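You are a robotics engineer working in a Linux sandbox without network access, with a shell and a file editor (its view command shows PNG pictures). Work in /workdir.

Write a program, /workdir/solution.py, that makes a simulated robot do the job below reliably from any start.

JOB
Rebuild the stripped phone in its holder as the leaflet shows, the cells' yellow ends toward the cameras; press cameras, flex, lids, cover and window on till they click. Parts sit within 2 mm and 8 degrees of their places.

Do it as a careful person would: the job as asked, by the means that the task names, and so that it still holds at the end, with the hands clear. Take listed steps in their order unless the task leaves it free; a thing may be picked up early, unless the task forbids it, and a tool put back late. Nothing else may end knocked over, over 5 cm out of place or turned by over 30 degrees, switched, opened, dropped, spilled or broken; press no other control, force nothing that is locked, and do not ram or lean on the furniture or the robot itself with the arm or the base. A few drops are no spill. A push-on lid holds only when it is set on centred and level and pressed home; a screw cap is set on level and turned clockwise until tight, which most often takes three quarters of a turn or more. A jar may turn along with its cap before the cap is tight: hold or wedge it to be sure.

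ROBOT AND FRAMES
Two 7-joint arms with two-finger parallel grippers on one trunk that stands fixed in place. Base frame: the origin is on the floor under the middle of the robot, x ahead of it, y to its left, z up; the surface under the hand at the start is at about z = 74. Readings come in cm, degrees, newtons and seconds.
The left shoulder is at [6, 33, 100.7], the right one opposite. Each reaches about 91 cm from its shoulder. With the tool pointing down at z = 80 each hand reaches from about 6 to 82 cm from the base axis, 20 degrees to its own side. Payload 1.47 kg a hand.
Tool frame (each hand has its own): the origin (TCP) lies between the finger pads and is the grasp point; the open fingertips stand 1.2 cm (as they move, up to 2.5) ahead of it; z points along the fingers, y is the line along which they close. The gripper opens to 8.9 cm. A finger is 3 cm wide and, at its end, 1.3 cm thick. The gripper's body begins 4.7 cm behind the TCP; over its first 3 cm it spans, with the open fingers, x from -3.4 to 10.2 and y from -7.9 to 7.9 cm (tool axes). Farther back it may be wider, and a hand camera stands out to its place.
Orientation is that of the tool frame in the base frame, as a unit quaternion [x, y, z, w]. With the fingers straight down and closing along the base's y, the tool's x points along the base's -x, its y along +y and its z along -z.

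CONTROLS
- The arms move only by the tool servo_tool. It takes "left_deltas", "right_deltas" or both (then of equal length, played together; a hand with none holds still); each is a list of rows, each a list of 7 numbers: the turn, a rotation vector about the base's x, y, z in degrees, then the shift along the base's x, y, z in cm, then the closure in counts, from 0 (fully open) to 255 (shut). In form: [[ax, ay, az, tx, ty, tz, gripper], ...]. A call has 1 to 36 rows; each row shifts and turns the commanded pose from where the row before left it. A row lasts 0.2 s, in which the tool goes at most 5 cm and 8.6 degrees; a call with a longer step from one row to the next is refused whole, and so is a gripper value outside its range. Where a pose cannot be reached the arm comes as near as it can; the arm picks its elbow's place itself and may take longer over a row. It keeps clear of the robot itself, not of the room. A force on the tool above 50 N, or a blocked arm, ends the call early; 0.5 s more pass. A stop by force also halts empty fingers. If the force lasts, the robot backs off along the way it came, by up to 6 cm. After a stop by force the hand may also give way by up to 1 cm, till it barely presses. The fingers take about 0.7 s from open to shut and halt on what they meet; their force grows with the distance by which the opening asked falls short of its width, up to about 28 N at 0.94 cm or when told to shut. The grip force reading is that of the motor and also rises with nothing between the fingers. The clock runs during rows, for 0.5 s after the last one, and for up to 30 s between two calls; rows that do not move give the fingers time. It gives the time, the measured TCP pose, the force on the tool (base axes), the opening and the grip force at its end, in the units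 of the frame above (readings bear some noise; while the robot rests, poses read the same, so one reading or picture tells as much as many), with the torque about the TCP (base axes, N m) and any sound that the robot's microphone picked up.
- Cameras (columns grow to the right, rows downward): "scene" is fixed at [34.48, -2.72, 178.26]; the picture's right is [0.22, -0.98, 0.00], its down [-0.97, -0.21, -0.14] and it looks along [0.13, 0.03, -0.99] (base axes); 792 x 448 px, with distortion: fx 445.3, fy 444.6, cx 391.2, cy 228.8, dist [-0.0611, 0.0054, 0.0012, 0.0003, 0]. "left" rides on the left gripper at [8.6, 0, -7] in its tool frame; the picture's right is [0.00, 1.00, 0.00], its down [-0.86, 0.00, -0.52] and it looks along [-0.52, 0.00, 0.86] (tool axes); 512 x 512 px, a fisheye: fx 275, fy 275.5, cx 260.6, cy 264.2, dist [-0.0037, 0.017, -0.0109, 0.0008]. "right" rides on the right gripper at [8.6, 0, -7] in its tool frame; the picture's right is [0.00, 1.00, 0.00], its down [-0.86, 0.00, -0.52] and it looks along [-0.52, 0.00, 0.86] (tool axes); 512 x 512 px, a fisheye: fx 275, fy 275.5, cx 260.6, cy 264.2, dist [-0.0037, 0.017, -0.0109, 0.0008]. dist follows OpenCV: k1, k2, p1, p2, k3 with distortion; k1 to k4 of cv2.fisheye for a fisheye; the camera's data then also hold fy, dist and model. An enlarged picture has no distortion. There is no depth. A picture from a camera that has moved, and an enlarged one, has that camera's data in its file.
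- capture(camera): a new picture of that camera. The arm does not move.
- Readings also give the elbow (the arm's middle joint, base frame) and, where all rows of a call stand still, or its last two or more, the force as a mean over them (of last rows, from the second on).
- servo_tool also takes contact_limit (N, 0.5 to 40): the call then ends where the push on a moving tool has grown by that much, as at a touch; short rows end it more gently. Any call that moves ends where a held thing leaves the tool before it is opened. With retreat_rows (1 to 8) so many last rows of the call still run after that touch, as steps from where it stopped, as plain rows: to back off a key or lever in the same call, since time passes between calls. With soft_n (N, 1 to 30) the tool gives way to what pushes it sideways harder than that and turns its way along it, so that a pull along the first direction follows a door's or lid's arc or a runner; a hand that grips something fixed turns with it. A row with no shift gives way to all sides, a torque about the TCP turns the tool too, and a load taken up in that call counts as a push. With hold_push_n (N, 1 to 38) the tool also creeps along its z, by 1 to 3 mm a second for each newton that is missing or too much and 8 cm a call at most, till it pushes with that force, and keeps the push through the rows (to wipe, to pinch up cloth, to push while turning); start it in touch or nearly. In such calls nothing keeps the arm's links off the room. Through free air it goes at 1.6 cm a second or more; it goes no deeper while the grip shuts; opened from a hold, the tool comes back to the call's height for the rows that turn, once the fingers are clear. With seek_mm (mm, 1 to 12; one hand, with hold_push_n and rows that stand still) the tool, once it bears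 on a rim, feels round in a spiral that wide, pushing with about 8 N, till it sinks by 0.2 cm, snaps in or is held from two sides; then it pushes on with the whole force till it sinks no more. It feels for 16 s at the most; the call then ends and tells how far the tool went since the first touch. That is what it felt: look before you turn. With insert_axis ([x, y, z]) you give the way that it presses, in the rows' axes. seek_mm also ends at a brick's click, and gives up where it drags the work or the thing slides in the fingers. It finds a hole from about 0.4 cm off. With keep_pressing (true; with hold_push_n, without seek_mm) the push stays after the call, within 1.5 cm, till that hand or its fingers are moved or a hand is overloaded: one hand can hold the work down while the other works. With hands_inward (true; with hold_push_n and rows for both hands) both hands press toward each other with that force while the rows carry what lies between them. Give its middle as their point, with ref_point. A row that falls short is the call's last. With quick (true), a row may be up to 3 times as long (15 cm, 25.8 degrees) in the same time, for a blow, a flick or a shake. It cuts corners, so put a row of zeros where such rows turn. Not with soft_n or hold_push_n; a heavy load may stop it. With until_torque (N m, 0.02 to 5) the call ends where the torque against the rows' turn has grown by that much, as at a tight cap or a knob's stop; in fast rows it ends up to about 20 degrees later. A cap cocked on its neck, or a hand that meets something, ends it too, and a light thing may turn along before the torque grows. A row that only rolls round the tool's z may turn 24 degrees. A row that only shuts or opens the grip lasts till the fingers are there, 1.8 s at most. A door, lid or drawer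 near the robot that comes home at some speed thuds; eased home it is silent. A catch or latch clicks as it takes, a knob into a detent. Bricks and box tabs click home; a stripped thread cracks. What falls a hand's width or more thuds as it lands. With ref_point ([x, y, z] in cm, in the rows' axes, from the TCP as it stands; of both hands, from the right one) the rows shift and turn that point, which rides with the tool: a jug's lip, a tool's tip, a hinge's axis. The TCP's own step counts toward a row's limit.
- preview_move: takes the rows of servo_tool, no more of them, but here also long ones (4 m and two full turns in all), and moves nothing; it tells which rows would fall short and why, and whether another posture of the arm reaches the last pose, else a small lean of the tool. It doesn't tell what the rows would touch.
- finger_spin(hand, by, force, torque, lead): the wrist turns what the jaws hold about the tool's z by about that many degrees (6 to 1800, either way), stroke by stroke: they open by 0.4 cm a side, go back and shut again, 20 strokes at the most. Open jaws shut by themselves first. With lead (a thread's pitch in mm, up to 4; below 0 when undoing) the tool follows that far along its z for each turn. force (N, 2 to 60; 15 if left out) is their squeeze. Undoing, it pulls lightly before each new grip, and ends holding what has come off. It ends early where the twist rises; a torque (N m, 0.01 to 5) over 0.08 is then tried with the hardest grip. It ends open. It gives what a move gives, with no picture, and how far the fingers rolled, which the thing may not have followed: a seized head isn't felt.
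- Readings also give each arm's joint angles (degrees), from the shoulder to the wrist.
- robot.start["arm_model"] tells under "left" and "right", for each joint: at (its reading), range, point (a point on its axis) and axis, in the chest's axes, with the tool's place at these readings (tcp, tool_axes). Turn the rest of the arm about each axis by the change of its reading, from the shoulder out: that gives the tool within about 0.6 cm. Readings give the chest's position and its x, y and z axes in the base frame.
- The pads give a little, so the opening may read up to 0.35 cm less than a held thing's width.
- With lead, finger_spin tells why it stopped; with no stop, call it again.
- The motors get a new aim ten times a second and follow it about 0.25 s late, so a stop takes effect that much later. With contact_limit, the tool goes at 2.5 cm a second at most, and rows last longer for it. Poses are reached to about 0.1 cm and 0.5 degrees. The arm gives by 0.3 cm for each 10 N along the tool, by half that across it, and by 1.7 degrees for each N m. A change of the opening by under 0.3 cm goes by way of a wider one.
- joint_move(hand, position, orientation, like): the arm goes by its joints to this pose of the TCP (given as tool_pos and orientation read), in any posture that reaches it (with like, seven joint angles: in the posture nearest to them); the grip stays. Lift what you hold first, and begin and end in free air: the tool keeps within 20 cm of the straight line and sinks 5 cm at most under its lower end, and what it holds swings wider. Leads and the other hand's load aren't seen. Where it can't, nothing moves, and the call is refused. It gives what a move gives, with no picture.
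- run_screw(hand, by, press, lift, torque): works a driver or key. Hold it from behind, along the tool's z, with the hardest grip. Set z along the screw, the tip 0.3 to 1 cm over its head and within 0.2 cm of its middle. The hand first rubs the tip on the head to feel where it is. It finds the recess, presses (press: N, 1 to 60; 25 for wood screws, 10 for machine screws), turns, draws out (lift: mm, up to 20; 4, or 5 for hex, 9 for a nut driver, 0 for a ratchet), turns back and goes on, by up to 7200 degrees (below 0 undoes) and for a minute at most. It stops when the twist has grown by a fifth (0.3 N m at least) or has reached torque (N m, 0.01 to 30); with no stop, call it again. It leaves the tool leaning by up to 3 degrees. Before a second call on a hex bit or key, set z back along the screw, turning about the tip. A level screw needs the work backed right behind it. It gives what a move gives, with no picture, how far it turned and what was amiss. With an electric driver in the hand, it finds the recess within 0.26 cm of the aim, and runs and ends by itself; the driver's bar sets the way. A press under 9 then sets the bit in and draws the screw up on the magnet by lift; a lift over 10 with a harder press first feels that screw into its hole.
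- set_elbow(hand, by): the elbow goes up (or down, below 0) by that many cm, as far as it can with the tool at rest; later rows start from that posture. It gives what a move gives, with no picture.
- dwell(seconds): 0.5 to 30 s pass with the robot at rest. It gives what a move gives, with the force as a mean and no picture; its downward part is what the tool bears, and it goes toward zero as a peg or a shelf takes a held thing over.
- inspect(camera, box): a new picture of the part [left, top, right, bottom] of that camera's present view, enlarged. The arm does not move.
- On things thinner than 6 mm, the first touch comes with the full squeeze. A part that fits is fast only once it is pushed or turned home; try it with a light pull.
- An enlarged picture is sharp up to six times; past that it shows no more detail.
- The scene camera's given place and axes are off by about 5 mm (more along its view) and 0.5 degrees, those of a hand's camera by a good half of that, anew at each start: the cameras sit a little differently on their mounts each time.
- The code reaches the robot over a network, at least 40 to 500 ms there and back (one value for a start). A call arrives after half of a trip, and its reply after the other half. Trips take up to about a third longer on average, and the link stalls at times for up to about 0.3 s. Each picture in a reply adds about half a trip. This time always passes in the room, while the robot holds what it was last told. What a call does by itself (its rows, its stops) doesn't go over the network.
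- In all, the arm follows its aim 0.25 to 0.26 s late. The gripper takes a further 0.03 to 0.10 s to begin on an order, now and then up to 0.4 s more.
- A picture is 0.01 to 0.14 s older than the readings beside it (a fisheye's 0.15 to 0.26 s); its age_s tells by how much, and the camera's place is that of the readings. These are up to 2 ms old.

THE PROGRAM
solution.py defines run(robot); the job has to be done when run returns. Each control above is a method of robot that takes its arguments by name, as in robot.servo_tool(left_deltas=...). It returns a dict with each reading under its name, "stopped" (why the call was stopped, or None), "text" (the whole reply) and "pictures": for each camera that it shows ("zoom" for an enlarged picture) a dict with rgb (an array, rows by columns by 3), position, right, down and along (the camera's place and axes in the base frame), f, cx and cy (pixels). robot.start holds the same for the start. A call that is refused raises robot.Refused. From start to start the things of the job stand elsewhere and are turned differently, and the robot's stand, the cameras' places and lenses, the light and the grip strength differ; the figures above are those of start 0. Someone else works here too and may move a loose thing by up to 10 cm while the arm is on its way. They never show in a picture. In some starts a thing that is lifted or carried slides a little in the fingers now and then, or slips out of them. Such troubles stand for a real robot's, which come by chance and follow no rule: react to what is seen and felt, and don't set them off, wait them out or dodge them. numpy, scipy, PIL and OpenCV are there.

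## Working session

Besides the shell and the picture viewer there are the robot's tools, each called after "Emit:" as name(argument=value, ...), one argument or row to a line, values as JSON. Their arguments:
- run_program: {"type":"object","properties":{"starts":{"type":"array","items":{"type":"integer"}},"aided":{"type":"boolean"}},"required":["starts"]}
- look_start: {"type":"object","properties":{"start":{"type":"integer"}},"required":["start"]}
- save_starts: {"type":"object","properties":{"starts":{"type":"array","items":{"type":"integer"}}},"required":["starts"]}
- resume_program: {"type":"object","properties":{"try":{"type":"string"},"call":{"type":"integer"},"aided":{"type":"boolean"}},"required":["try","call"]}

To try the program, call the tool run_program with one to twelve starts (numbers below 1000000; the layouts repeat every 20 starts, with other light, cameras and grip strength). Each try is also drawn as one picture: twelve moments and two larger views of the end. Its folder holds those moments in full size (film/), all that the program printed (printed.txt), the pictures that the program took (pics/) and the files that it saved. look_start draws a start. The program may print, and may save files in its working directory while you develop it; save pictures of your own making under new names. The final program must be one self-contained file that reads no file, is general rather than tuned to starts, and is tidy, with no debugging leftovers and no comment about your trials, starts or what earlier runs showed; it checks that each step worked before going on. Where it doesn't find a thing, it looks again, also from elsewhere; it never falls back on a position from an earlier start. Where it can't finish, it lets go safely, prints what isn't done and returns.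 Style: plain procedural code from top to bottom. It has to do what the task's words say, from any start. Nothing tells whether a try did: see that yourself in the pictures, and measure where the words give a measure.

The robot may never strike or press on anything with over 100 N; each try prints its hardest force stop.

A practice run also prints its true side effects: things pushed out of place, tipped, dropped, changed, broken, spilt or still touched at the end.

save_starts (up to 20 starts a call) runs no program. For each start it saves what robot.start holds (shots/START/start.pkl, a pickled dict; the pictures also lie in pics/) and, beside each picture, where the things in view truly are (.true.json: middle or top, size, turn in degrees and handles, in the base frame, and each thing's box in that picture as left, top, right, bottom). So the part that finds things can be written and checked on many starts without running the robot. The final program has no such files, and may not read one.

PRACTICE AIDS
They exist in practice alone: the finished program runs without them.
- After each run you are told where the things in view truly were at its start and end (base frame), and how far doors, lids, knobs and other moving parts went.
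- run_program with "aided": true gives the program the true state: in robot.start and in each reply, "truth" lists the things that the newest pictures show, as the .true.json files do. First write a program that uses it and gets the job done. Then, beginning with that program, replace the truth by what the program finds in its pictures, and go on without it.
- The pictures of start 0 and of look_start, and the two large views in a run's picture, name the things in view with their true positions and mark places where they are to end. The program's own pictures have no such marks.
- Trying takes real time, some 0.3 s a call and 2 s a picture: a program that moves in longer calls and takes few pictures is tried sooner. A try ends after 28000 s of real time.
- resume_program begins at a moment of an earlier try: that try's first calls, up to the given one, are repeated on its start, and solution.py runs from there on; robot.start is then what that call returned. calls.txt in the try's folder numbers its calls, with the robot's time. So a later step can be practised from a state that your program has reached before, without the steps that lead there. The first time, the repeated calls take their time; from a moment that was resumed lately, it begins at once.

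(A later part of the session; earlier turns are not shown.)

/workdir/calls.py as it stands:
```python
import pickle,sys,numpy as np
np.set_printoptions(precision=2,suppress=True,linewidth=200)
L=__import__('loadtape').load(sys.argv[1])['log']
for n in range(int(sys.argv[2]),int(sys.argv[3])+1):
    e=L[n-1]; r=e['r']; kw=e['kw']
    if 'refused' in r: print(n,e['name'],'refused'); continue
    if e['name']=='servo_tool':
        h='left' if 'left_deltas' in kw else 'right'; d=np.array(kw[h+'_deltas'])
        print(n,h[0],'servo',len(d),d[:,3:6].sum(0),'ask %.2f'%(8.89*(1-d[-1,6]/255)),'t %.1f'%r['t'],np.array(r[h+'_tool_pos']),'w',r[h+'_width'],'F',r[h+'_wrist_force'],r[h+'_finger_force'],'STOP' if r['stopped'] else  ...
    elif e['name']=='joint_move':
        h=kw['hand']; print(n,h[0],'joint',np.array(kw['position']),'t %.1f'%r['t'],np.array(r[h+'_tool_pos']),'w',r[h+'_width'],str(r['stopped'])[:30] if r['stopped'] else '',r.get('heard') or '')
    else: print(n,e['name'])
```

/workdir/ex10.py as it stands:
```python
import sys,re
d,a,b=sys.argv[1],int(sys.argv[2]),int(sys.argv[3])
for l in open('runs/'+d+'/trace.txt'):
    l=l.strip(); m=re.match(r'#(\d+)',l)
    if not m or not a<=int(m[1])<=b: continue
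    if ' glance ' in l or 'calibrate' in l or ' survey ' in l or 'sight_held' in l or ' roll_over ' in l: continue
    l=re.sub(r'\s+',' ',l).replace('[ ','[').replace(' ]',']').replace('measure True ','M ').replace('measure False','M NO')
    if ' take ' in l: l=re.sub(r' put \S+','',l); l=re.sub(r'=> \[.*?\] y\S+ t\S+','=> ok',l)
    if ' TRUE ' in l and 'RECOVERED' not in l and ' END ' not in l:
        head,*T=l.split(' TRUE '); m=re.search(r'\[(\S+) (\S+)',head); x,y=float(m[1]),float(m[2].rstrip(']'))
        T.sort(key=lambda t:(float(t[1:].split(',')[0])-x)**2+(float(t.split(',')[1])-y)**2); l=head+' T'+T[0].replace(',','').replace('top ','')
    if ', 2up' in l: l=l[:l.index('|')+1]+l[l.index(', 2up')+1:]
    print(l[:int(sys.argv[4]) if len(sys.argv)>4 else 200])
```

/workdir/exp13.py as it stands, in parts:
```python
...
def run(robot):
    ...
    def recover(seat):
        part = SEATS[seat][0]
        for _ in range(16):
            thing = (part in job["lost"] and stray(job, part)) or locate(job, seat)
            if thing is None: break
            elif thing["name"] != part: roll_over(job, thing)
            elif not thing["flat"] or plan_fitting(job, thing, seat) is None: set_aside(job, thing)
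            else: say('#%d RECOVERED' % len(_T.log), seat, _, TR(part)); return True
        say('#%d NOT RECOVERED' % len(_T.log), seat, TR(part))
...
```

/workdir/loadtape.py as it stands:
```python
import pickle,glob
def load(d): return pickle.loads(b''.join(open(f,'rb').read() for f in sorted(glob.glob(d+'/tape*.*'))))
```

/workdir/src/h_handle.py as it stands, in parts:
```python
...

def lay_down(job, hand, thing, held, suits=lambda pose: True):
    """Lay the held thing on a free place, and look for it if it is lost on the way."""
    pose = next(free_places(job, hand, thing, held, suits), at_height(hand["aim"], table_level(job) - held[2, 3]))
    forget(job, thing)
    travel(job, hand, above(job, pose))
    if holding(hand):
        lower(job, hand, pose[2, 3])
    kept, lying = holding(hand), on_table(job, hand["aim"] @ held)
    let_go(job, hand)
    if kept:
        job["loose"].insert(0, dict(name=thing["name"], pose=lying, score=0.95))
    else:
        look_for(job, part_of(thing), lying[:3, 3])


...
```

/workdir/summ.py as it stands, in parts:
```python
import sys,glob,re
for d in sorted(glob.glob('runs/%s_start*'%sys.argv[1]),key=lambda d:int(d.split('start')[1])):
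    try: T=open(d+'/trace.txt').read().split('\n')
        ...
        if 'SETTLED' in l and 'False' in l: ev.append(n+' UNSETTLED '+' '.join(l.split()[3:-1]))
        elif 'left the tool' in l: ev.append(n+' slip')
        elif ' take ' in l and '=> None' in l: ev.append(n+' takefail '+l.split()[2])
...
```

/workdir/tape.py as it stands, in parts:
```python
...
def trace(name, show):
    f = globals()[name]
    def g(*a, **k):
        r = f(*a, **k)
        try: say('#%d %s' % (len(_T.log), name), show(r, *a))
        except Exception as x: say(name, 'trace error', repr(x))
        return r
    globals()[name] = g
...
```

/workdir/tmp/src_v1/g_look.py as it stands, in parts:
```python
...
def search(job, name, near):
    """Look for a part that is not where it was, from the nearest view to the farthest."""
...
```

Emit:
run_program(
  starts=[64,65,67,69,74,77],
  aided=true,
)

```text
start 64: the program ran to its end; ended at 2849 s after 1393 calls; force stops 0; side effects: none; picture: runs/038_start64/film.png
truly, at the start (base frame, cm): battery cell middle [38.7, 11.7, 74.3], turned -6.0 degrees; battery cell middle [46.5, 11.7, 74.3], turned 147.0 degrees; earpiece middle [39.6, -13.8, 74.3], turned -166.0 degrees; main board middle [46.5, -17.7, 74.3], turned -167.0 degrees; usb board middle [25.1, -13.9, 74.3], turned 101.0 degrees; loudspeaker middle [24.7, -2.4, 74.3], turned 93.0 degrees; vibration motor middle [32.6, -20.4, 74.3], turned 69.0 degrees; front camera middle [33.9, 6.5, 74.3], turned -25.0 degrees; wide camera middle [25.3, 7.4, 74.4], turned -5.0 degrees; zoom camera middle [54.1, 17.7, 74.4], turned 175.0 degrees; flex bridge middle [58.1, -16.8, 74.3], turned 84.0 degrees; copper shield lid middle [35.2, 17.3, 74.2],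 turned -10.0 degrees; speaker lid middle [51.9, -21.0, 74.2], turned -81.0 degrees; teal back cover middle [32.2, -32.3, 74.5], turned 120.0 degrees; camera window middle [34.3, -16.0, 74.2], turned 25.0 degrees; parts rest middle [53.5, -5.0, 74.5], turned -90.0 degrees
truly, at the end (base frame, cm): battery cell middle [37.6, -3.6, 76.9], turned -90.0 degrees; battery cell middle [37.6, -6.4, 76.9], turned -90.0 degrees; earpiece middle [44.1, -5.2, 76.9], turned -90.0 degrees; main board middle [41.9, -5.9, 76.9], turned -90.0 degrees; usb board middle [33.4, -4.9, 76.9], turned -90.0 degrees; loudspeaker middle [33.5, -6.8, 76.9], turned 91.0 degrees; vibration motor middle [33.3, -3.0, 76.9], turned 30.0 degrees; front camera middle [44.0, -7.1, 76.9], turned 0.0 degrees; wide camera middle [43.8, -3.2, 77.0], turned 90.0 degrees; zoom camera middle [42.0, -3.2, 77.0], turned 92.0 degrees; flex bridge middle [37.5, -5.0, 77.1], turned 90.0 degrees; copper shield lid middle [42.1, -6.2, 77.1], turned 88.0 degrees; speaker lid middle [33.5, -6.8, 77.1], turned -89.0 degrees; teal back cover middle [47.5, 9.4, 74.5], turned 170.0 degrees; camera window middle [34.3, -16.1, 74.2], turned 25.0 degrees; laminating mould middle [33.0, 57.5, 76.6], turned -90.0 degrees
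cpu 866 calls 1393 t 2849

start 65: the program ran to its end; ended at 2022 s after 1183 calls; force stops 0; side effects: none; picture: runs/038_start65/film.png
truly, at the start (base frame, cm): battery cell middle [32.1, 29.3, 74.3], turned 58.0 degrees; battery cell middle [55.6, 12.2, 74.3], turned -67.0 degrees; earpiece middle [25.8, -10.9, 74.3], turned 9.0 degrees; main board middle [42.0, 20.2, 74.3], turned -164.0 degrees; usb board middle [30.7, 8.9, 74.3], turned -53.0 degrees; loudspeaker middle [44.0, 9.8, 74.3], turned -143.0 degrees; vibration motor middle [28.1, 21.2, 74.3], turned -93.0 degrees; wide camera middle [60.5, -5.9, 74.4], turned -7.0 degrees; zoom camera middle [32.0, 16.7, 74.4], turned -144.0 degrees; flex bridge middle [45.3, -15.8, 74.3], turned -114.0 degrees; copper shield lid middle [55.4, -11.2, 74.2], turned -16.0 degrees; speaker lid middle [42.3, 26.5, 74.2], turned 9.0 degrees; teal back cover middle [33.6, -18.9, 74.5], turned 5.0 degrees; camera window middle [62.9, 0.2, 74.2], turned 63.0 degrees; end guide middle [26.8, 42.5, 75.1], turned -87.0 degrees; end guide middle [33.0, 42.6, 75.1], turned -94.0 degrees
truly, at the end (base frame, cm): battery cell middle [37.6, -1.3, 76.9], turned -90.0 degrees; battery cell middle [37.6, 1.4, 76.9], turned -90.0 degrees; earpiece middle [44.1, -0.2, 76.9], turned -90.0 degrees; main board middle [42.0, -0.9, 76.9], turned -90.0 degrees; usb board middle [33.5, 0.1, 76.9], turned -90.0 degrees; loudspeaker middle [33.5, -1.9, 76.9], turned -90.0 degrees; vibration motor middle [33.3, 2.0, 76.9], turned -79.0 degrees; wide camera middle [43.7, 1.8, 77.0], turned -90.0 degrees; zoom camera middle [42.0, 1.8, 77.0], turned -90.0 degrees; flex bridge middle [37.5, 0.0, 77.1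], turned -90.0 degrees; copper shield lid middle [42.2, -1.2, 77.1], turned 90.0 degrees; speaker lid middle [33.5, -1.9, 77.1], turned -90.0 degrees; teal back cover middle [37.5, -9.7, 75.2], turned -8.0 degrees; camera window middle [62.9, 0.2, 74.2], turned 63.0 degrees; laminating mould middle [33.0, 62.5, 76.6], turned -90.0 degrees; end guide middle [33.0, 42.6, 75.1], turned -94.0 degrees
cpu 367 calls 1183 t 2022

start 67: the program ran to its end; ended at 2302 s after 1088 calls; force stops 0; side effects: none; picture: runs/038_start67/film.png
truly, at the start (base frame, cm): battery cell middle [31.5, -31.3, 74.3], turned -97.0 degrees; battery cell middle [47.8, 10.5, 74.3], turned 113.0 degrees; earpiece middle [28.3, 6.6, 74.3], turned 168.0 degrees; main board middle [32.0, 20.9, 74.3], turned 14.0 degrees; usb board middle [46.1, -20.1, 74.3], turned -136.0 degrees; loudspeaker middle [37.2, -25.2, 74.3], turned -57.0 degrees; vibration motor middle [27.5, -38.7, 74.3], turned 33.0 degrees; front camera middle [31.5, 13.5, 74.3], turned 98.0 degrees; wide camera middle [59.1, 3.0, 74.4], turned 103.0 degrees; zoom camera middle [51.7, 4.4, 74.4], turned -133.0 degrees; flex bridge middle [58.5, -23.4, 74.3], turned -155.0 degrees; copper shield lid middle [51.0, -21.3, 74.2], turned 18.0 degrees; speaker lid middle [59.5, 14.7, 74.2], turned 139.0 degrees; teal back cover middle [44.8, -37.4, 74.5], turned -134.0 degrees; camera window middle [31.7, -6.2, 75.4], turned 134.0 degrees; thumb nut middle [53.0, 27.7, 74.8], turned 90.0 degrees
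truly, at the end (base frame, cm): battery cell middle [37.6, -11.4, 76.9], turned -90.0 degrees; battery cell middle [37.6, -8.6, 76.9], turned -91.0 degrees; earpiece middle [44.1, -10.2, 76.9], turned -90.0 degrees; main board middle [42.0, -11.0, 76.9], turned -90.0 degrees; usb board middle [33.5, -9.8, 76.9], turned -90.0 degrees; loudspeaker middle [33.4, -11.8, 76.9], turned -90.0 degrees; front camera middle [44.1, -12.0, 76.9], turned 91.0 degrees; wide camera middle [43.8, -8.2, 77.0], turned -180.0 degrees; zoom camera middle [42.1, -8.2, 77.0], turned -179.0 degrees; flex bridge middle [37.5, -10.0, 77.1], turned 90.0 degrees; copper shield lid middle [42.2, -11.3, 77.1], turned 89.0 degrees; speaker lid middle [33.4, -11.8, 77.1], turned -90.0 degrees; teal back cover middle [38.5, -10.0, 77.1], turned -90.0 degrees; camera window middle [43.0, -8.2, 77.6], turned 90.0 degrees; laminating mould middle [33.0, 52.5, 76.6], turned -90.0 degrees; bare display middle [51.3, 60.5, 75.2], turned -88.0 degrees
cpu 522 calls 1088 t 2302

start 69: the program ran to its end; ended at 2095 s after 1034 calls; force stops 0; side effects: none; picture: runs/038_start69/film.png
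truly, at the start (base frame, cm): battery cell middle [59.1, 10.1, 74.3], turned 53.0 degrees; battery cell middle [37.6, -17.7, 74.3], turned 8.0 degrees; earpiece middle [35.6, -24.2, 74.3], turned 115.0 degrees; main board middle [53.5, 2.0, 74.3], turned 8.0 degrees; usb board middle [40.5, -24.0, 74.3], turned 67.0 degrees; loudspeaker middle [42.2, -2.2, 74.3], turned 141.0 degrees; vibration motor middle [35.1, -7.5, 74.3], turned -153.0 degrees; wide camera middle [45.0, 10.1, 74.4], turned -11.0 degrees; zoom camera middle [42.0, 4.8, 74.4], turned 128.0 degrees; flex bridge middle [42.2, -31.4, 74.3], turned -87.0 degrees; copper shield lid middle [42.0, -41.4, 74.7], turned 118.0 degrees; speaker lid middle [56.8, -11.8, 75.1], turned 103.0 degrees; teal back cover middle [49.1, -40.3, 74.5], turned -107.0 degrees; camera window middle [54.3, -26.2, 74.2], turned -164.0 degrees; end guide middle [43.0, 27.6, 75.1], turned -94.0 degrees; end guide middle [36.8, 27.5, 75.1], turned -87.0 degrees
truly, at the end (base frame, cm): battery cell middle [47.6, -16.3, 76.9], turned -90.0 degrees; battery cell middle [47.5, -13.6, 76.9], turned -90.0 degrees; earpiece middle [54.1, -15.2, 76.9], turned -90.0 degrees; main board middle [52.0, -15.9, 76.9], turned -90.0 degrees; usb board middle [43.5, -14.8, 76.9], turned -90.0 degrees; loudspeaker middle [43.4, -16.8, 76.9], turned 90.0 degrees; vibration motor middle [43.3, -13.0, 76.9], turned 169.0 degrees; wide camera middle [53.8, -13.2, 77.0], turned 90.0 degrees; zoom camera middle [52.1, -13.2, 77.0], turned 91.0 degrees; flex bridge middle [47.5, -15.0, 77.1], turned -90.0 degrees; copper shield lid middle [52.2, -16.2, 77.1], turned 89.0 degrees; speaker lid middle [43.4, -16.8, 77.1], turned 90.0 degrees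; teal back cover middle [48.5, -15.0, 77.1], turned -90.0 degrees; camera window middle [53.0, -13.1, 77.6], turned -90.0 degrees; laminating mould middle [43.0, 47.5, 76.6], turned -90.0 degrees; parts rest middle [64.1, -15.0, 74.5], turned -86.0 degrees
cpu 541 calls 1034 t 2095

start 74: the program ran to its end; ended at 2082 s after 1063 calls; force stops 0; side effects: none; picture: runs/038_start74/film.png
truly, at the start (base frame, cm): battery cell middle [43.8, 17.9, 74.3], turned 40.0 degrees; battery cell middle [33.2, 29.0, 74.3], turned 145.0 degrees; earpiece middle [59.0, -7.9, 74.3], turned -142.0 degrees; main board middle [27.2, 11.3, 74.3], turned 70.0 degrees; usb board middle [55.7, -18.2, 74.3], turned 171.0 degrees; loudspeaker middle [25.5, -10.8, 74.3], turned -149.0 degrees; vibration motor middle [53.3, 11.8, 74.3], turned 2.0 degrees; front camera middle [50.6, 18.7, 74.3], turned 17.0 degrees; wide camera middle [41.6, -15.5, 74.4], turned -69.0 degrees; zoom camera middle [43.1, 31.2, 74.4], turned 7.0 degrees; flex bridge middle [25.7, -3.6, 74.3], turned 160.0 degrees; copper shield lid middle [49.8, -14.3, 74.2], turned 94.0 degrees; speaker lid middle [34.7, 12.8, 74.2], turned -115.0 degrees; teal back cover middle [32.8, -23.1, 74.5], turned 108.0 degrees; camera window middle [44.6, -28.0, 74.2], turned -26.0 degrees; end guide middle [45.4, 42.5, 75.1], turned -92.0 degrees
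truly, at the end (base frame, cm): battery cell middle [37.5, 1.4, 76.9], turned -90.0 degrees; battery cell middle [37.5, -1.4, 76.9], turned -90.0 degrees; earpiece middle [44.1, -0.2, 76.9], turned -90.0 degrees; main board middle [42.0, -0.9, 76.9], turned -90.0 degrees; usb board middle [33.4, 0.1, 76.9], turned -90.0 degrees; loudspeaker middle [33.5, -1.8, 76.9], turned -90.0 degrees; vibration motor middle [33.3, 2.0, 76.9], turned 35.0 degrees; front camera middle [44.1, -2.0, 76.9], turned 180.0 degrees; wide camera middle [43.7, 1.8, 77.0], turned -180.0 degrees; zoom camera middle [42.0, 1.8, 77.0], turned 1.0 degrees; flex bridge middle [37.5, 0.0, 77.1], turned -90.0 degrees; copper shield lid middle [42.2, -1.2, 77.1], turned 90.0 degrees; speaker lid middle [33.5, -1.8, 77.1], turned -90.0 degrees; teal back cover middle [38.5, 0.0, 77.1], turned -90.0 degrees; camera window middle [42.9, 1.8, 77.6], turned 90.0 degrees; laminating mould middle [33.0, 62.5, 76.6], turned -90.0 degrees
cpu 524 calls 1063 t 2082

start 77: the program ran to its end; ended at 2742 s after 1182 calls; force stops 0; side effects: none; picture: runs/038_start77/film.png
truly, at the start (base frame, cm): battery cell middle [61.7, 8.3, 74.3], turned -142.0 degrees; battery cell middle [59.4, 24.9, 74.3], turned 43.0 degrees; earpiece middle [35.9, 7.1, 74.5], turned -68.0 degrees; main board middle [39.3, 22.1, 74.3], turned -117.0 degrees; usb board middle [55.1, -17.0, 74.3], turned -53.0 degrees; loudspeaker middle [73.5, -3.4, 74.3], turned -92.0 degrees; vibration motor middle [41.6, -18.1, 74.3], turned 97.0 degrees; front camera middle [35.5, 1.4, 74.3], turned -32.0 degrees; wide camera middle [45.2, 10.4, 74.4], turned -169.0 degrees; zoom camera middle [46.8, -17.1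, 74.4], turned 124.0 degrees; flex bridge middle [57.9, -29.5, 74.3], turned 172.0 degrees; copper shield lid middle [44.5, 4.8, 74.2], turned 126.0 degrees; speaker lid middle [41.1, -13.4, 74.2], turned 161.0 degrees; teal back cover middle [44.7, -31.2, 74.5], turned 34.0 degrees; camera window middle [34.1, 7.1, 74.2], turned 158.0 degrees; parts rest middle [63.5, -5.0, 74.5], turned -90.0 degrees
truly, at the end (base frame, cm): battery cell middle [47.6, -3.6, 76.9], turned -90.0 degrees; battery cell middle [47.6, -6.3, 76.9], turned -90.0 degrees; earpiece middle [54.1, -5.2, 76.9], turned -90.0 degrees; main board middle [52.0, -6.0, 76.9], turned -90.0 degrees; usb board middle [43.5, -4.8, 76.9], turned -90.0 degrees; loudspeaker middle [43.5, -6.9, 76.9], turned 90.0 degrees; vibration motor middle [43.3, -3.0, 76.9], turned 77.0 degrees; front camera middle [54.0, -7.1, 76.9], turned -180.0 degrees; wide camera middle [53.8, -3.2, 77.0], turned 0.0 degrees; zoom camera middle [52.1, -3.2, 77.0], turned 89.0 degrees; flex bridge middle [47.5, -5.0, 77.1], turned 90.0 degrees; copper shield lid middle [52.2, -6.3, 77.1], turned 89.0 degrees; speaker lid middle [43.5, -6.9, 77.1], turned -90.0 degrees; teal back cover middle [48.5, -5.0, 77.1], turned -90.0 degrees; camera window middle [52.9, -3.2, 77.6], turned 90.0 degrees; laminating mould middle [43.0, 57.5, 76.6], turned -90.0 degrees
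cpu 672 calls 1182 t 2742
```

```bash
cd /workdir; cat > ex11.py <<'E'
# ex11.py run : one line a drop
import sys,re,glob
for d in sorted(glob.glob('runs/%s_start*'%sys.argv[1])):
    print('==',d[5:]); on=False
    for l in open(d+'/trace.txt'):
        l=re.sub(r'\s+',' ',l.strip()); w=l.split()
        if len(w)<2: continue
        if w[1]=='DROP': on=True; out=[w[0],re.sub(r' t\S+$','',' '.join(w[2:]))]
        elif not on: continue
        elif 'RECOVERED' in l: print(' ',' '.join(out),'=>',w[0],'NOT' if 'NOT' in l else 'ok'); on=False
        elif w[1]=='measure':
            m=re.search(r'measure (\S+) (.*?) \[.*? t(\S+) (\S+)',l); out.append('|NO' if m[1]=='False' else '|%s t%.0f%s'%(''.join(x[0] for x in m[2].split()[1:]),float(m[3]),'F'*(m[4]=='flat')))
        elif w[1]=='take': out.append('take'+('!' if 'None w' in l else '')+('R' if 'lean 65' in l else ''))
        elif w[1] in('push','press','lay_down'): out.append(w[1][:4])
        elif 'left the tool' in l: out.append('slip')
        elif 'limit' in l: out.append('FORCE')
E
python3 ex11.py 038
```

```text
== 038_start64
  #587 cover [-1.8 -2.54 2.61] y-174.4 | t0F => #598 ok
  #615 cover [0.89 3.01 2.67] y172.1 |NO |ud t5 take lay_ |ud t0F takeR |ud t0F take lay_ |ud t0F take lay_ |ud t0F take!R |ud t0F takeR |ud t6 take lay_ |ud t0F takeR | t0F => #872 ok
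  #889 cover [ 1.73 -3.45 2.6 ] y-2.2 |ud t12 take! |ud t12 take lay_ |ud t0F take!R |ud t0F takeR |NO |ud t6 take lay_ |NO |ud t5 take lay_ |ud t0F takeR |NO |ud t0F take lay_ |ud t0F take!R |ud t0F take!R |ud t0F takeR slip |ud t0F takeR |NO |ud t4 take lay_ |ud t5 take lay_ |ud t0F takeR |NO |ud t6 take lay_ => #1391 NOT
== 038_start65
  #669 cover [-1.53 -3.67 2.69] y176.8 |NO | t34 take! |NO |ud t0F take lay_ |ud t0F takeR |ud t0F take lay_ |ud t0F takeR |ud t0F take!R |ud t0F takeR | t8 take lay_ |ud t0F take lay_ |ud t0F takeR |ud t4 take lay_ |ud t0F takeR |ud t0F takeR |ud t0F take lay_ |ud t0F takeR |ud t0F takeR => #1181 NOT
== 038_start67
  #606 cover [1.66 3.46 2.62] y2.6 | t12 take! | t12 push | t12 take lay_ | t0F => #668 ok
  #686 cover [ 1.25 -4.83 2.64] y176.4 | t13 push | t12 take lay_ | t0F => #742 ok
  #763 cover [-0.94 5.33 2.68] y-179.2 | t16 push |NO | t10 take lay_ | t0F => #821 ok
  #838 cover [ 0.35 -1.9 2.63] y-179.1 |NO | t27 push |NO | t10 take lay_ | t0F => #903 ok
  #925 cover [-0.99 -2.72 2.62] y164.8 | t12 push | t12 take lay_ | t0F => #975 ok
== 038_start69
  #566 cover [1.56 2.54 2.69] y-9.6 |NO |NO | t7 pres |NO |NO | t6 take lay_ | t0F => #629 ok
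  #646 cover [-1.9 -3.04 2.68] y13.9 | t5 pres | t15 pres | t16 push | t11 take lay_ | t0F => #722 ok
  #743 cover [-2.28 -5.33 2.69] y174.6 | t34 push | t26 take lay_ | t0F => #795 ok
  #816 cover [ 1.57 -4.69 2.66] y1.5 | t26 take! | t26 push | t25 take lay_ | t0F => #881 ok
  #898 cover [ 2.15 -4.23 2.65] y1.6 | t15 push | t11 take lay_ | t0F => #946 ok
== 038_start74
  #537 cover [-2.43 3.61 2.62] y7.4 |NO |NO |NO | t32 take! | t32 push | t33 pres | t32 push | t32 pres | t32 push | t26 take lay_ | t0F => #696 ok
  #717 cover [ 1.85 -7.48 2.57] y-11.3 | t4 take lay_ | t0F => #759 ok
  #780 cover [0.97 6.77 2.64] y-10.5 | t13 push | t12 take lay_ | t0F => #828 ok
  #849 cover [ 1.51 -4.06 2.67] y162.2 | t34 push | t25 pres | t26 push | t11 take lay_ | t0F => #927 ok
  #944 cover [-2.38 -5.11 2.56] y33.4 | t21 take lay_ | t0F => #981 ok
== 038_start77
  #622 cover [-0.81 -2.14 2.66] y-15.7 | t34 push | t27 push | t12 take lay_ | t0F => #679 ok
  #696 cover [-0.7 -1.82 2.61] y1.4 | t35 push | t31 push | t26 push | t4 take! |NO | t26 take lay_ | t0F => #788 ok
  #808 cover [0.15 4.54 2.64] y172.4 | t35 push | t26 push | t6 take! | t7 take! | t14 take lay_ | t0F => #896 ok
  #913 cover [-0.14 -3.4 2.67] y8.5 | t31 pres | t31 push | t26 push |NO |NO | t5 take! | t27 take lay_ | t0F => #1018 ok
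  #1039 cover [-2.21 -5.07 2.65] y-3.7 | t34 push | t26 take! | t12 take lay_ | t0F => #1100 ok
```

```bash
cd /workdir && python3 ex10.py 038_start64 615 1100 200 | grep -v -E 'changed_patches|lay_down' | sed 's/cover //; s/ room.*lean/ lean/'; echo; python3 ex10.py 038_start65 669 960 200 | grep -v -E 'changed_patches|lay_down' | sed 's/cover //; s/ room.*lean/ lean/'
```

```text
#615 DROP [0.89 3.01 2.67] y172.1 t0.1
#617 look_for [39.43 -2.04 81.6]: cover 0.47 [40.3 4.7] z-0.2 T[40.2 4.8 74.6] 75.30 y-4 t177
#624 M NO [42.5 -0.36 75.05] y180.0 t0.0 raised | 2up 0.32 z3.2 t34, 2down 0.33 z0.3 t1 T[40.2 4.8 74.6] 75.30 y-4 t177
#628 M upside down [40.16 4.7 74.07] y175.7 t4.6 raised | 2up 0.63 z-0.1 t3, 2down 0.69 z0.1 t5 T[40.2 4.8 74.6] 75.30 y-4 t177
#636 take upside down right take 0 off -0.91 w 5.9 lean 0 slant 5 => ok w 5.95 depth 0.67
#652 M upside down [43.63 -22.08 74.] y100.0 t0.0 flat | 2up 0.65 z-0.3 t0, 2down 0.68 z-0.0 t1 T[43.6 -22.0 74.5] 75.00 y100 t180
#665 take upside down right take 0 off -4.63 w 5.9 lean 65 slant 0 => ok w 5.89 depth 4.50
#680 look_for [43.63 -22.08 74.46]: cover upside down 0.44 [44.4 -17.7] z-0.0 T[44.4 -17.6 74.5] 75.00 y89 t180
#691 M upside down [44.38 -17.65 74.] y89.1 t0.0 flat | 2up 0.63 z-0.3 t0, 2down 0.77 z0.0 t0 T[44.4 -17.6 74.5] 75.00 y89 t180
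#701 take upside down right take 180 off 0.00 w 5.9 lean 0 slant 0 => ok w 5.92 depth 0.61
#717 M upside down [44.28 -17.79 74.] y89.1 t0.0 flat | 2up 0.64 z-0.3 t1, 2down 0.73 z-0.0 t1 T[44.3 -17.7 74.5] 75.00 y89 t180
#727 take upside down right take 180 off 0.00 w 5.9 lean 0 slant 0 => ok w 5.97 depth 0.69
#743 M upside down [47.61 9. 74.] y80.2 t0.0 flat | 2up 0.69 z-0.3 t0, 2down 0.76 z-0.0 t0 T[47.6 9.1 74.5] 75.00 y80 t180
#753 take upside down left take 180 off -4.63 w 5.9 lean 65 slant 0 => None w 6.43
#761 look_for [47.61 9. 74.46]: cover upside down 0.52 [47.5 9.] z0.1 T[47.6 9.1 74.5] 75.00 y80 t180
#772 M upside down [47.48 8.99 74.] y80.2 t0.0 flat | 2up 0.65 z-0.2 t1, 2down 0.83 z0.1 t0 T[47.6 9.1 74.5] 75.00 y80 t180
#787 take upside down left take 180 off -4.63 w 5.9 lean 65 slant 0 => ok w 5.89 depth 4.48
#802 look_for [47.48 8.99 74.46]: cover upside down 0.40 [47.7 4.7] z0.1 T[47.8 5.0 75.1] 76.30 y93 t175
#813 M upside down [47.77 4.86 74.7] y93.0 t5.6 raised | 2up 0.59 z-0.0 t7, 2down 0.74 z0.7 t6 T[47.8 5.0 75.1] 76.30 y93 t174
#821 take upside down right take 180 off 0.00 w 5.9 lean 0 slant 4 => ok w 5.98 depth 0.69
#837 M upside down [45.53 -21.16 74.] y100.2 t0.0 flat | 2up 0.62 z-0.2 t1, 2down 0.72 z-0.0 t1 T[45.6 -21.1 74.5] 75.00 y100 t180
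#849 take upside down right take 0 off -4.63 w 5.9 lean 65 slant 0 => ok w 5.98 depth 4.52
#864 look_for [45.53 -21.16 74.46]: cover upside down 0.55 [45.6 -16.7] z0.1 T[45.7 -16.6 74.5] 75.00 y93 t180
#872 M [45.64 -16.66 74.] y93.5 t0.0 flat | 2up 0.62 z-0.1 t1, 2down 0.56 z0.1 t2 T[45.7 -16.6 74.5] 75.00 y93 t180
#872 RECOVERED 8 TRUE [45.7, -16.6, 74.5] top 75.00 y93 t180
#876 M upside down [45.67 -16.68 74.] y93.4 t0.0 flat | 2up 0.63 z-0.1 t1, 2down 0.73 z0.0 t1 T[45.7 -16.6 74.5] 75.00 y93 t180
#886 take upside down right take 180 off 0.00 w 5.9 lean 0 slant 0 => ok w 5.94 depth 0.63
#889 DROP [1.73 -3.45 2.6] y-2.2 t1.1
#891 look_for [40.23 -8.45 81.6]: cover 0.38 [40.6 -12.] z0.1 T[40.7 -11.8 75.3] 76.70 y-5 t167
#898 M upside down [41.01 -11.77 75.23] y175.9 t12.1 raised | 2up 0.60 z0.2 t10, 2down 0.58 z1.2 t12 T[40.7 -11.8 75.3] 76.70 y-5 t167
#905 take upside down right take 0 off -5.47 w 5.9 lean 0 slant 12 => None w 5.37
#915 M upside down [40.62 -11.92 74.9] y174.3 t11.8 raised | 2up 0.55 z0.5 t11, 2down 0.57 z0.9 t12 T[40.6 -12.0 75.3] 76.60 y-6 t168
#923 take upside down right take 0 off -7.30 w 5.9 lean 0 slant 12 => ok w 5.99 depth 1.34
#939 M upside down [46.85 9.96 74.] y79.7 t0.0 flat | 2up 0.67 z-0.3 t1, 2down 0.76 z0.0 t0 T[46.9 10.1 74.5] 75.00 y260 t180
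#949 take upside down left take 180 off -4.63 w 5.9 lean 65 slant 0 => None w 6.37
#957 look_for [46.85 9.96 74.46]: cover upside down 0.54 [46.7 10.1] z0.1 T[46.9 10.1 74.5] 75.00 y260 t180
#968 M upside down [46.77 10.04 74.] y79.7 t0.0 flat | 2up 0.70 z-0.1 t1, 2down 0.78 z0.1 t0 T[46.9 10.1 74.5] 75.00 y260 t180
#983 take upside down left take 180 off -4.63 w 5.9 lean 65 slant 0 => ok w 5.91 depth 4.57
#998 look_for [46.77 10.04 74.46]: cover 0.44 [47.3 5.9] z0.0 T[47.3 6.0 75.1] 76.20 y-84 t175
#1008 M NO [44.72 -1.51 75.05] y180.0 t0.0 raised | 2up 0.39 z0.9 t28, 2down 0.37 z0.6 t32 T[47.3 6.0 75.1] 76.20 y-84 t175
#1018 M upside down [47.3 6. 74.67] y95.8 t5.8 raised | 2up 0.67 z0.4 t5, 2down 0.78 z0.7 t6 T[47.3 6.0 75.1] 76.20 y-84 t175
#1026 take upside down left take 0 off 0.00 w 5.9 lean 0 slant 0 => ok w 5.95 depth 0.58
#1043 M NO [44.72 -1.46 75.05] y180.0 t0.0 raised | 2up 0.37 z1.0 t28, 2down 0.36 z0.8 t30 T[47.3 6.0 75.1] 76.20 y-84 t175
#1047 M upside down [47.25 5.92 74.7] y95.6 t5.4 raised | 2up 0.61 z0.2 t11, 2down 0.77 z0.7 t5 T[47.3 6.0 75.1] 76.20 y-84 t175
#1055 take upside down right take 180 off 0.00 w 5.9 lean 0 slant 1 => ok w 5.95 depth 0.58
#1071 M upside down [45.45 -21.22 74.] y100.0 t0.0 flat | 2up 0.71 z0.0 t2, 2down 0.77 z0.1 t1 T[45.5 -21.2 74.5] 75.00 y-80 t180
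#1083 take upside down right take 0 off -4.63 w 5.9 lean 65 slant 0 => ok w 5.94 depth 4.43
#1098 look_for [45.45 -21.22 74.46]: cover upside down 0.52 [46.6 -16.9] z0.2 T[46.6 -17.0 74.5] 75.00 y266 t180

#669 DROP [-1.53 -3.67 2.69] y176.8 t0.3
#671 look_for [37.01 -3.6 81.62]: cover 0.40 [53.2 -0.4] z0.0; cover 0.29 [34.9 -4.4] z-0.5 T[35.3 -4.5 76.1] 78.10 y169 t34
#678 M NO [36.56 -2.79 76.83] y0.0 t0.0 raised | 2up 0.38 z2.2 t32, 2down 0.26 z2.2 t29 T[35.3 -4.5 76.1] 78.10 y169 t34
#688 M [35.31 -4.2 75.68] y169.3 t34.3 raised | 2up 0.83 z1.7 t34, 2down 0.43 z1.6 t33 T[35.3 -4.5 76.1] 78.10 y169 t34
#696 take right take 0 off 7.30 w 5.9 lean 0 slant 34 => None w 4.40
#708 M NO [31.84 -4.34 76.36] y0.0 t0.0 raised | 2up 0.39 z3.0 t36, 2down 0.32 z4.2 t34 T[34.2 -10.9 74.5] 75.00 y-18 t180
#714 M upside down [34.1 -11. 74.02] y161.8 t0.0 flat | 2up 0.63 z-0.2 t1, 2down 0.62 z-0.1 t1 T[34.2 -10.9 74.5] 75.00 y-18 t180
#724 take upside down right take 0 off 0.00 w 5.9 lean 0 slant 0 => ok w 5.96 depth 0.61
#739 M upside down [45.51 -17.84 74.02] y79.9 t0.0 flat | 2up 0.70 z-0.3 t0, 2down 0.86 z0.1 t0 T[45.6 -17.9 74.5] 75.00 y80 t180
#751 take upside down right take 0 off -4.63 w 5.9 lean 65 slant 0 => ok w 5.95 depth 4.59
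#766 look_for [45.51 -17.84 74.48]: cover upside down 0.46 [47.2 -13.3] z0.1; cover 0.40 [53.2 -0.4] z0.0 T[47.1 -13.5 74.5] 75.00 y73 t180
#773 M upside down [47.07 -13.39 74.02] y73.1 t0.0 flat | 2up 0.72 z-0.2 t1, 2down 0.88 z0.1 t0 T[47.1 -13.5 74.5] 75.00 y73 t180
#783 take upside down right take 180 off 0.00 w 5.9 lean 0 slant 0 => ok w 5.94 depth 0.61
#800 M upside down [35.63 -17.91 74.02] y99.9 t0.0 flat | 2up 0.63 z-0.2 t1, 2down 0.72 z0.0 t2 T[35.6 -18.0 74.5] 75.00 y100 t180
#814 take upside down right take 0 off -4.63 w 5.9 lean 65 slant 0 => ok w 5.90 depth 4.45
#829 look_for [35.63 -17.91 74.48]: cover upside down 0.55 [35.7 -13.6] z0.1; cover 0.40 [53.2 -0.4] z0.0 T[35.8 -13.7 74.5] 75.00 y92 t180
#839 M upside down [35.76 -13.64 74.02] y92.3 t0.0 flat | 2up 0.70 z-0.2 t1, 2down 0.85 z0.1 t0 T[35.8 -13.7 74.5] 75.00 y92 t180
#853 take upside down right take 0 off -4.63 w 5.9 lean 65 slant 0 => None w 5.49
#861 look_for [35.76 -13.64 74.48]: cover upside down 0.43 [35.7 -13.5] z-0.3; cover 0.40 [53.2 -0.4] z0.0 T[35.8 -13.7 74.5] 75.00 y92 t180
#872 M upside down [35.76 -13.71 74.02] y92.2 t0.0 flat | 2up 0.68 z-0.1 t1, 2down 0.89 z0.1 t0 T[35.8 -13.7 74.5] 75.00 y92 t180
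#886 take upside down right take 0 off -4.63 w 5.9 lean 65 slant 0 => ok w 5.91 depth 4.56
#901 look_for [35.76 -13.71 74.48]: cover upside down 0.45 [36.1 -9.3] z0.6; cover 0.40 [53.2 -0.4] z0.0; cover 0.40 [19.9 -7.5] z0.0 T[36.1 -9.7 75.2] 76.30 y85 t174
#908 M [36.23 -8.71 74.69] y84.9 t7.7 raised | 2up 0.57 z0.7 t8, 2down 0.51 z1.0 t6 T[36.1 -9.7 75.2] 76.30 y85 t174
#917 take right take 180 off 0.00 w 5.9 lean 0 slant 4 => ok w 5.97 depth 0.66
#931 M upside down [45.27 -16.26 74.02] y60.2 t0.0 flat | 2up 0.67 z-0.1 t1, 2down 0.86 z0.2 t0 T[45.3 -16.4 74.5] 75.00 y60 t180
#941 take upside down right take 180 off 0.00 w 5.9 lean 0 slant 0 => ok w 5.99 depth 0.60
#958 M upside down [33.52 -15.83 74.02] y100.0 t0.0 flat | 2up 0.66 z-0.1 t1, 2down 0.81 z0.1 t1 T[33.5 -15.9 74.5] 75.00 y100 t180
```

```bash
cd /workdir && python3 calls.py runs/038_start65 740 766; python3 - <<'E'
import loadtape,numpy as np
from scipy.spatial.transform import Rotation as R
L=loadtape.load('runs/038_start65')['log']
for n in range(744,766):
    r=L[n-1]['r']
    if 'right_orientation' not in r: continue
    T=[(t['centre'],t.get('tilt'),t.get('foot_top_z')) for t in r.get('truth',[]) if 'back cover' in t['name']]
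    print(n,L[n-1]['name'],R.from_quat(r['right_orientation']).as_matrix()[:,2].round(2),r['right_torque'],T)
E
```

```text
740 r joint [ 45.03 -20.53  81.62] t 1188.8 [ 45.   -20.44  81.64] w 8.88  
741 r joint [ 45.03 -20.53  81.62] t 1190.0 [ 45.12 -20.53  81.61] w 8.88  
742 r joint [ 45.03 -20.53  81.62] t 1191.2 [ 45.13 -20.52  81.6 ] w 8.88  
743 r joint [ 45.03 -20.53  81.62] t 1192.4 [ 45.15 -20.54  81.65] w 8.88  
744 r servo 1 [0. 0. 0.] ask 6.40 t 1193.4 [ 45.13 -20.54  81.64] w 6.37 F [0.0, 0.0, 0.4] 0.0  
745 r servo 9 [ 0.    0.   -3.93] ask 6.40 t 1195.8 [ 44.89 -20.76  77.75] w 6.37 F [0.3, -0.5, -0.5] 0.3  
746 inspect
747 r servo 1 [0.07 0.02 0.  ] ask 6.40 t 1196.8 [ 44.99 -20.46  77.7 ] w 6.37 F [0.6, 0.0, -0.2] 0.1  
748 r servo 18 [ 0.   0.  -1.7] ask 6.40 t 1200.6 [ 45.03 -20.4   76.18] w 6.37 F [-0.2, 0.0, 0.9] 0.1 STOP 
749 r servo 8 [0. 0. 0.] ask 5.45 t 1203.0 [ 45.05 -20.35  76.22] w 5.95 F [1.1, 0.4, 1.8] 13.5  
750 r servo 5 [0.  0.  1.2] ask 5.45 t 1204.6 [ 45.2  -20.52  77.39] w 5.95 F [0.0, -0.2, -0.3] 13.1  
751 inspect
752 r servo 5 [0.   0.   4.24] ask 5.45 t 1206.4 [ 45.13 -20.44  81.67] w 5.95 F [0.3, 0.0, -0.7] 12.7  
753 r joint [ 44.97 -21.15  81.62] t 1207.5 [ 44.88 -21.08  81.64] w 5.95  
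754 r joint [ 44.84 -21.79  81.62] t 1208.7 [ 44.85 -21.76  81.65] w 5.95  
755 r joint [ 44.71 -22.43  81.62] t 1209.9 [ 44.64 -22.44  81.55] w 5.95  
756 r joint [ 44.59 -23.07  81.62] t 1211.5 [ 44.64 -23.1   81.56] w 5.95  
757 r joint [ 44.46 -23.71  81.62] t 1212.9 [ 44.38 -23.79  81.54] w 5.95  
758 r servo 4 [ 0.    0.   -3.02] ask 5.45 t 1214.7 [ 44.44 -23.8   78.59] w 5.95 F [1.0, -0.7, 0.0] 12.7  
759 r servo 21 [ 0.  0. -3.] ask 5.45 t 1217.3 [ 44.54 -23.78  77.37] w 5.95 F [0.0, -0.7, -0.8] 13.1 STOP 
760 r servo 3 [0. 0. 0.] ask 6.35 t 1218.7 [ 44.54 -23.78  77.37] w 6.3 F [-0.1, -0.4, 0.1] 0.0  
761 r servo 2 [0. 0. 1.] ask 6.35 t 1219.6 [ 44.42 -23.68  78.4 ] w 6.3 F [-0.2, 0.5, 0.0] 0.0  
762 r servo 2 [0.   0.   3.25] ask 6.35 t 1220.6 [ 44.5  -23.71  81.7 ] w 6.3 F [0.0, 0.1, 0.2] 0.1  
763 r joint [ 44.46 -23.71  81.62] t 1222.0 [ 44.48 -23.67  81.72] w 6.3  
764 r joint [ 44.46 -23.71  81.62] t 1223.5 [ 44.51 -23.62  82.08] w 6.3  
765 r joint [45.51 -9.24 94.02] t 1224.8 [45.72 -9.26 93.9 ] w 6.3  
766 inspect
744 servo_tool [-0.16 -0.89 -0.42] [-0.01, 0.0, 0.0] [([45.6, -17.9, 74.5], 180, [74.0, 75.0])]
745 servo_tool [-0.16 -0.89 -0.42] [0.03, 0.0, 0.01] [([45.6, -17.9, 74.5], 180, [74.0, 75.0])]
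747 servo_tool [-0.16 -0.89 -0.42] [-0.03, -0.03, 0.02] [([45.6, -17.9, 74.5], 180, [74.0, 75.0])]
748 servo_tool [-0.16 -0.89 -0.42] [0.01, -0.01, 0.02] [([45.6, -17.9, 74.5], 180, [74.0, 75.0])]
749 servo_tool [-0.17 -0.89 -0.42] [-0.01, 0.0, -0.03] [([45.6, -17.9, 74.5], 180, [74.0, 75.0])]
750 servo_tool [-0.17 -0.89 -0.42] [-0.02, 0.02, 0.01] [([45.6, -17.9, 75.6], 180, [75.1, 76.1])]
752 servo_tool [-0.16 -0.89 -0.42] [0.01, -0.03, -0.04] [([45.6, -17.9, 79.9], 180, [79.4, 80.4])]
753 joint_move [-0.13 -0.68 -0.72] [-0.01, -0.01, 0.02] [([45.5, -18.1, 80.9], 159, [78.1, 83.6])]
754 joint_move [-0.07 -0.39 -0.92] [0.01, 0.01, 0.01] [([45.4, -18.7, 82.0], 139, [77.4, 86.6])]
755 joint_move [-0.01 -0.04 -1.  ] [0.05, -0.01, -0.01] [([45.2, -19.7, 83.1], 118, [77.1, 89.0])]
756 joint_move [ 0.05  0.31 -0.95] [-0.02, 0.0, -0.02] [([45.0, -21.1, 83.9], 97, [77.5, 90.4])]
757 joint_move [ 0.11  0.62 -0.77] [-0.01, 0.0, 0.0] [([44.7, -22.7, 84.5], 76, [78.2, 90.9])]
758 servo_tool [ 0.11  0.62 -0.78] [-0.01, 0.01, 0.0] [([44.7, -22.6, 81.5], 76, [75.2, 87.9])]
759 servo_tool [ 0.11  0.62 -0.78] [-0.01, 0.04, -0.06] [([44.7, -22.6, 80.3], 76, [74.0, 86.7])]
760 servo_tool [ 0.11  0.62 -0.78] [-0.01, 0.0, -0.01] [([44.6, -23.3, 80.2], 69, [74.0, 86.3])]
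761 servo_tool [ 0.11  0.62 -0.78] [0.01, 0.01, 0.02] [([44.6, -23.1, 80.2], 71, [74.0, 86.4])]
762 servo_tool [ 0.11  0.62 -0.78] [-0.02, 0.06, 0.01] [([44.6, -23.0, 80.3], 73, [74.0, 86.6])]
763 joint_move [ 0.06  0.33 -0.94] [0.04, -0.03, -0.02] [([44.7, -22.1, 80.4], 82, [74.0, 86.9])]
764 joint_move [ 0.01  0.01 -1.  ] [0.2, -0.02, 0.01] [([44.9, -21.3, 80.4], 89, [74.0, 86.8])]
765 joint_move [ 0. -0. -1.] [-0.03, 0.01, -0.01] [([47.1, -13.5, 74.5], 180, [74.0, 75.0])]
```

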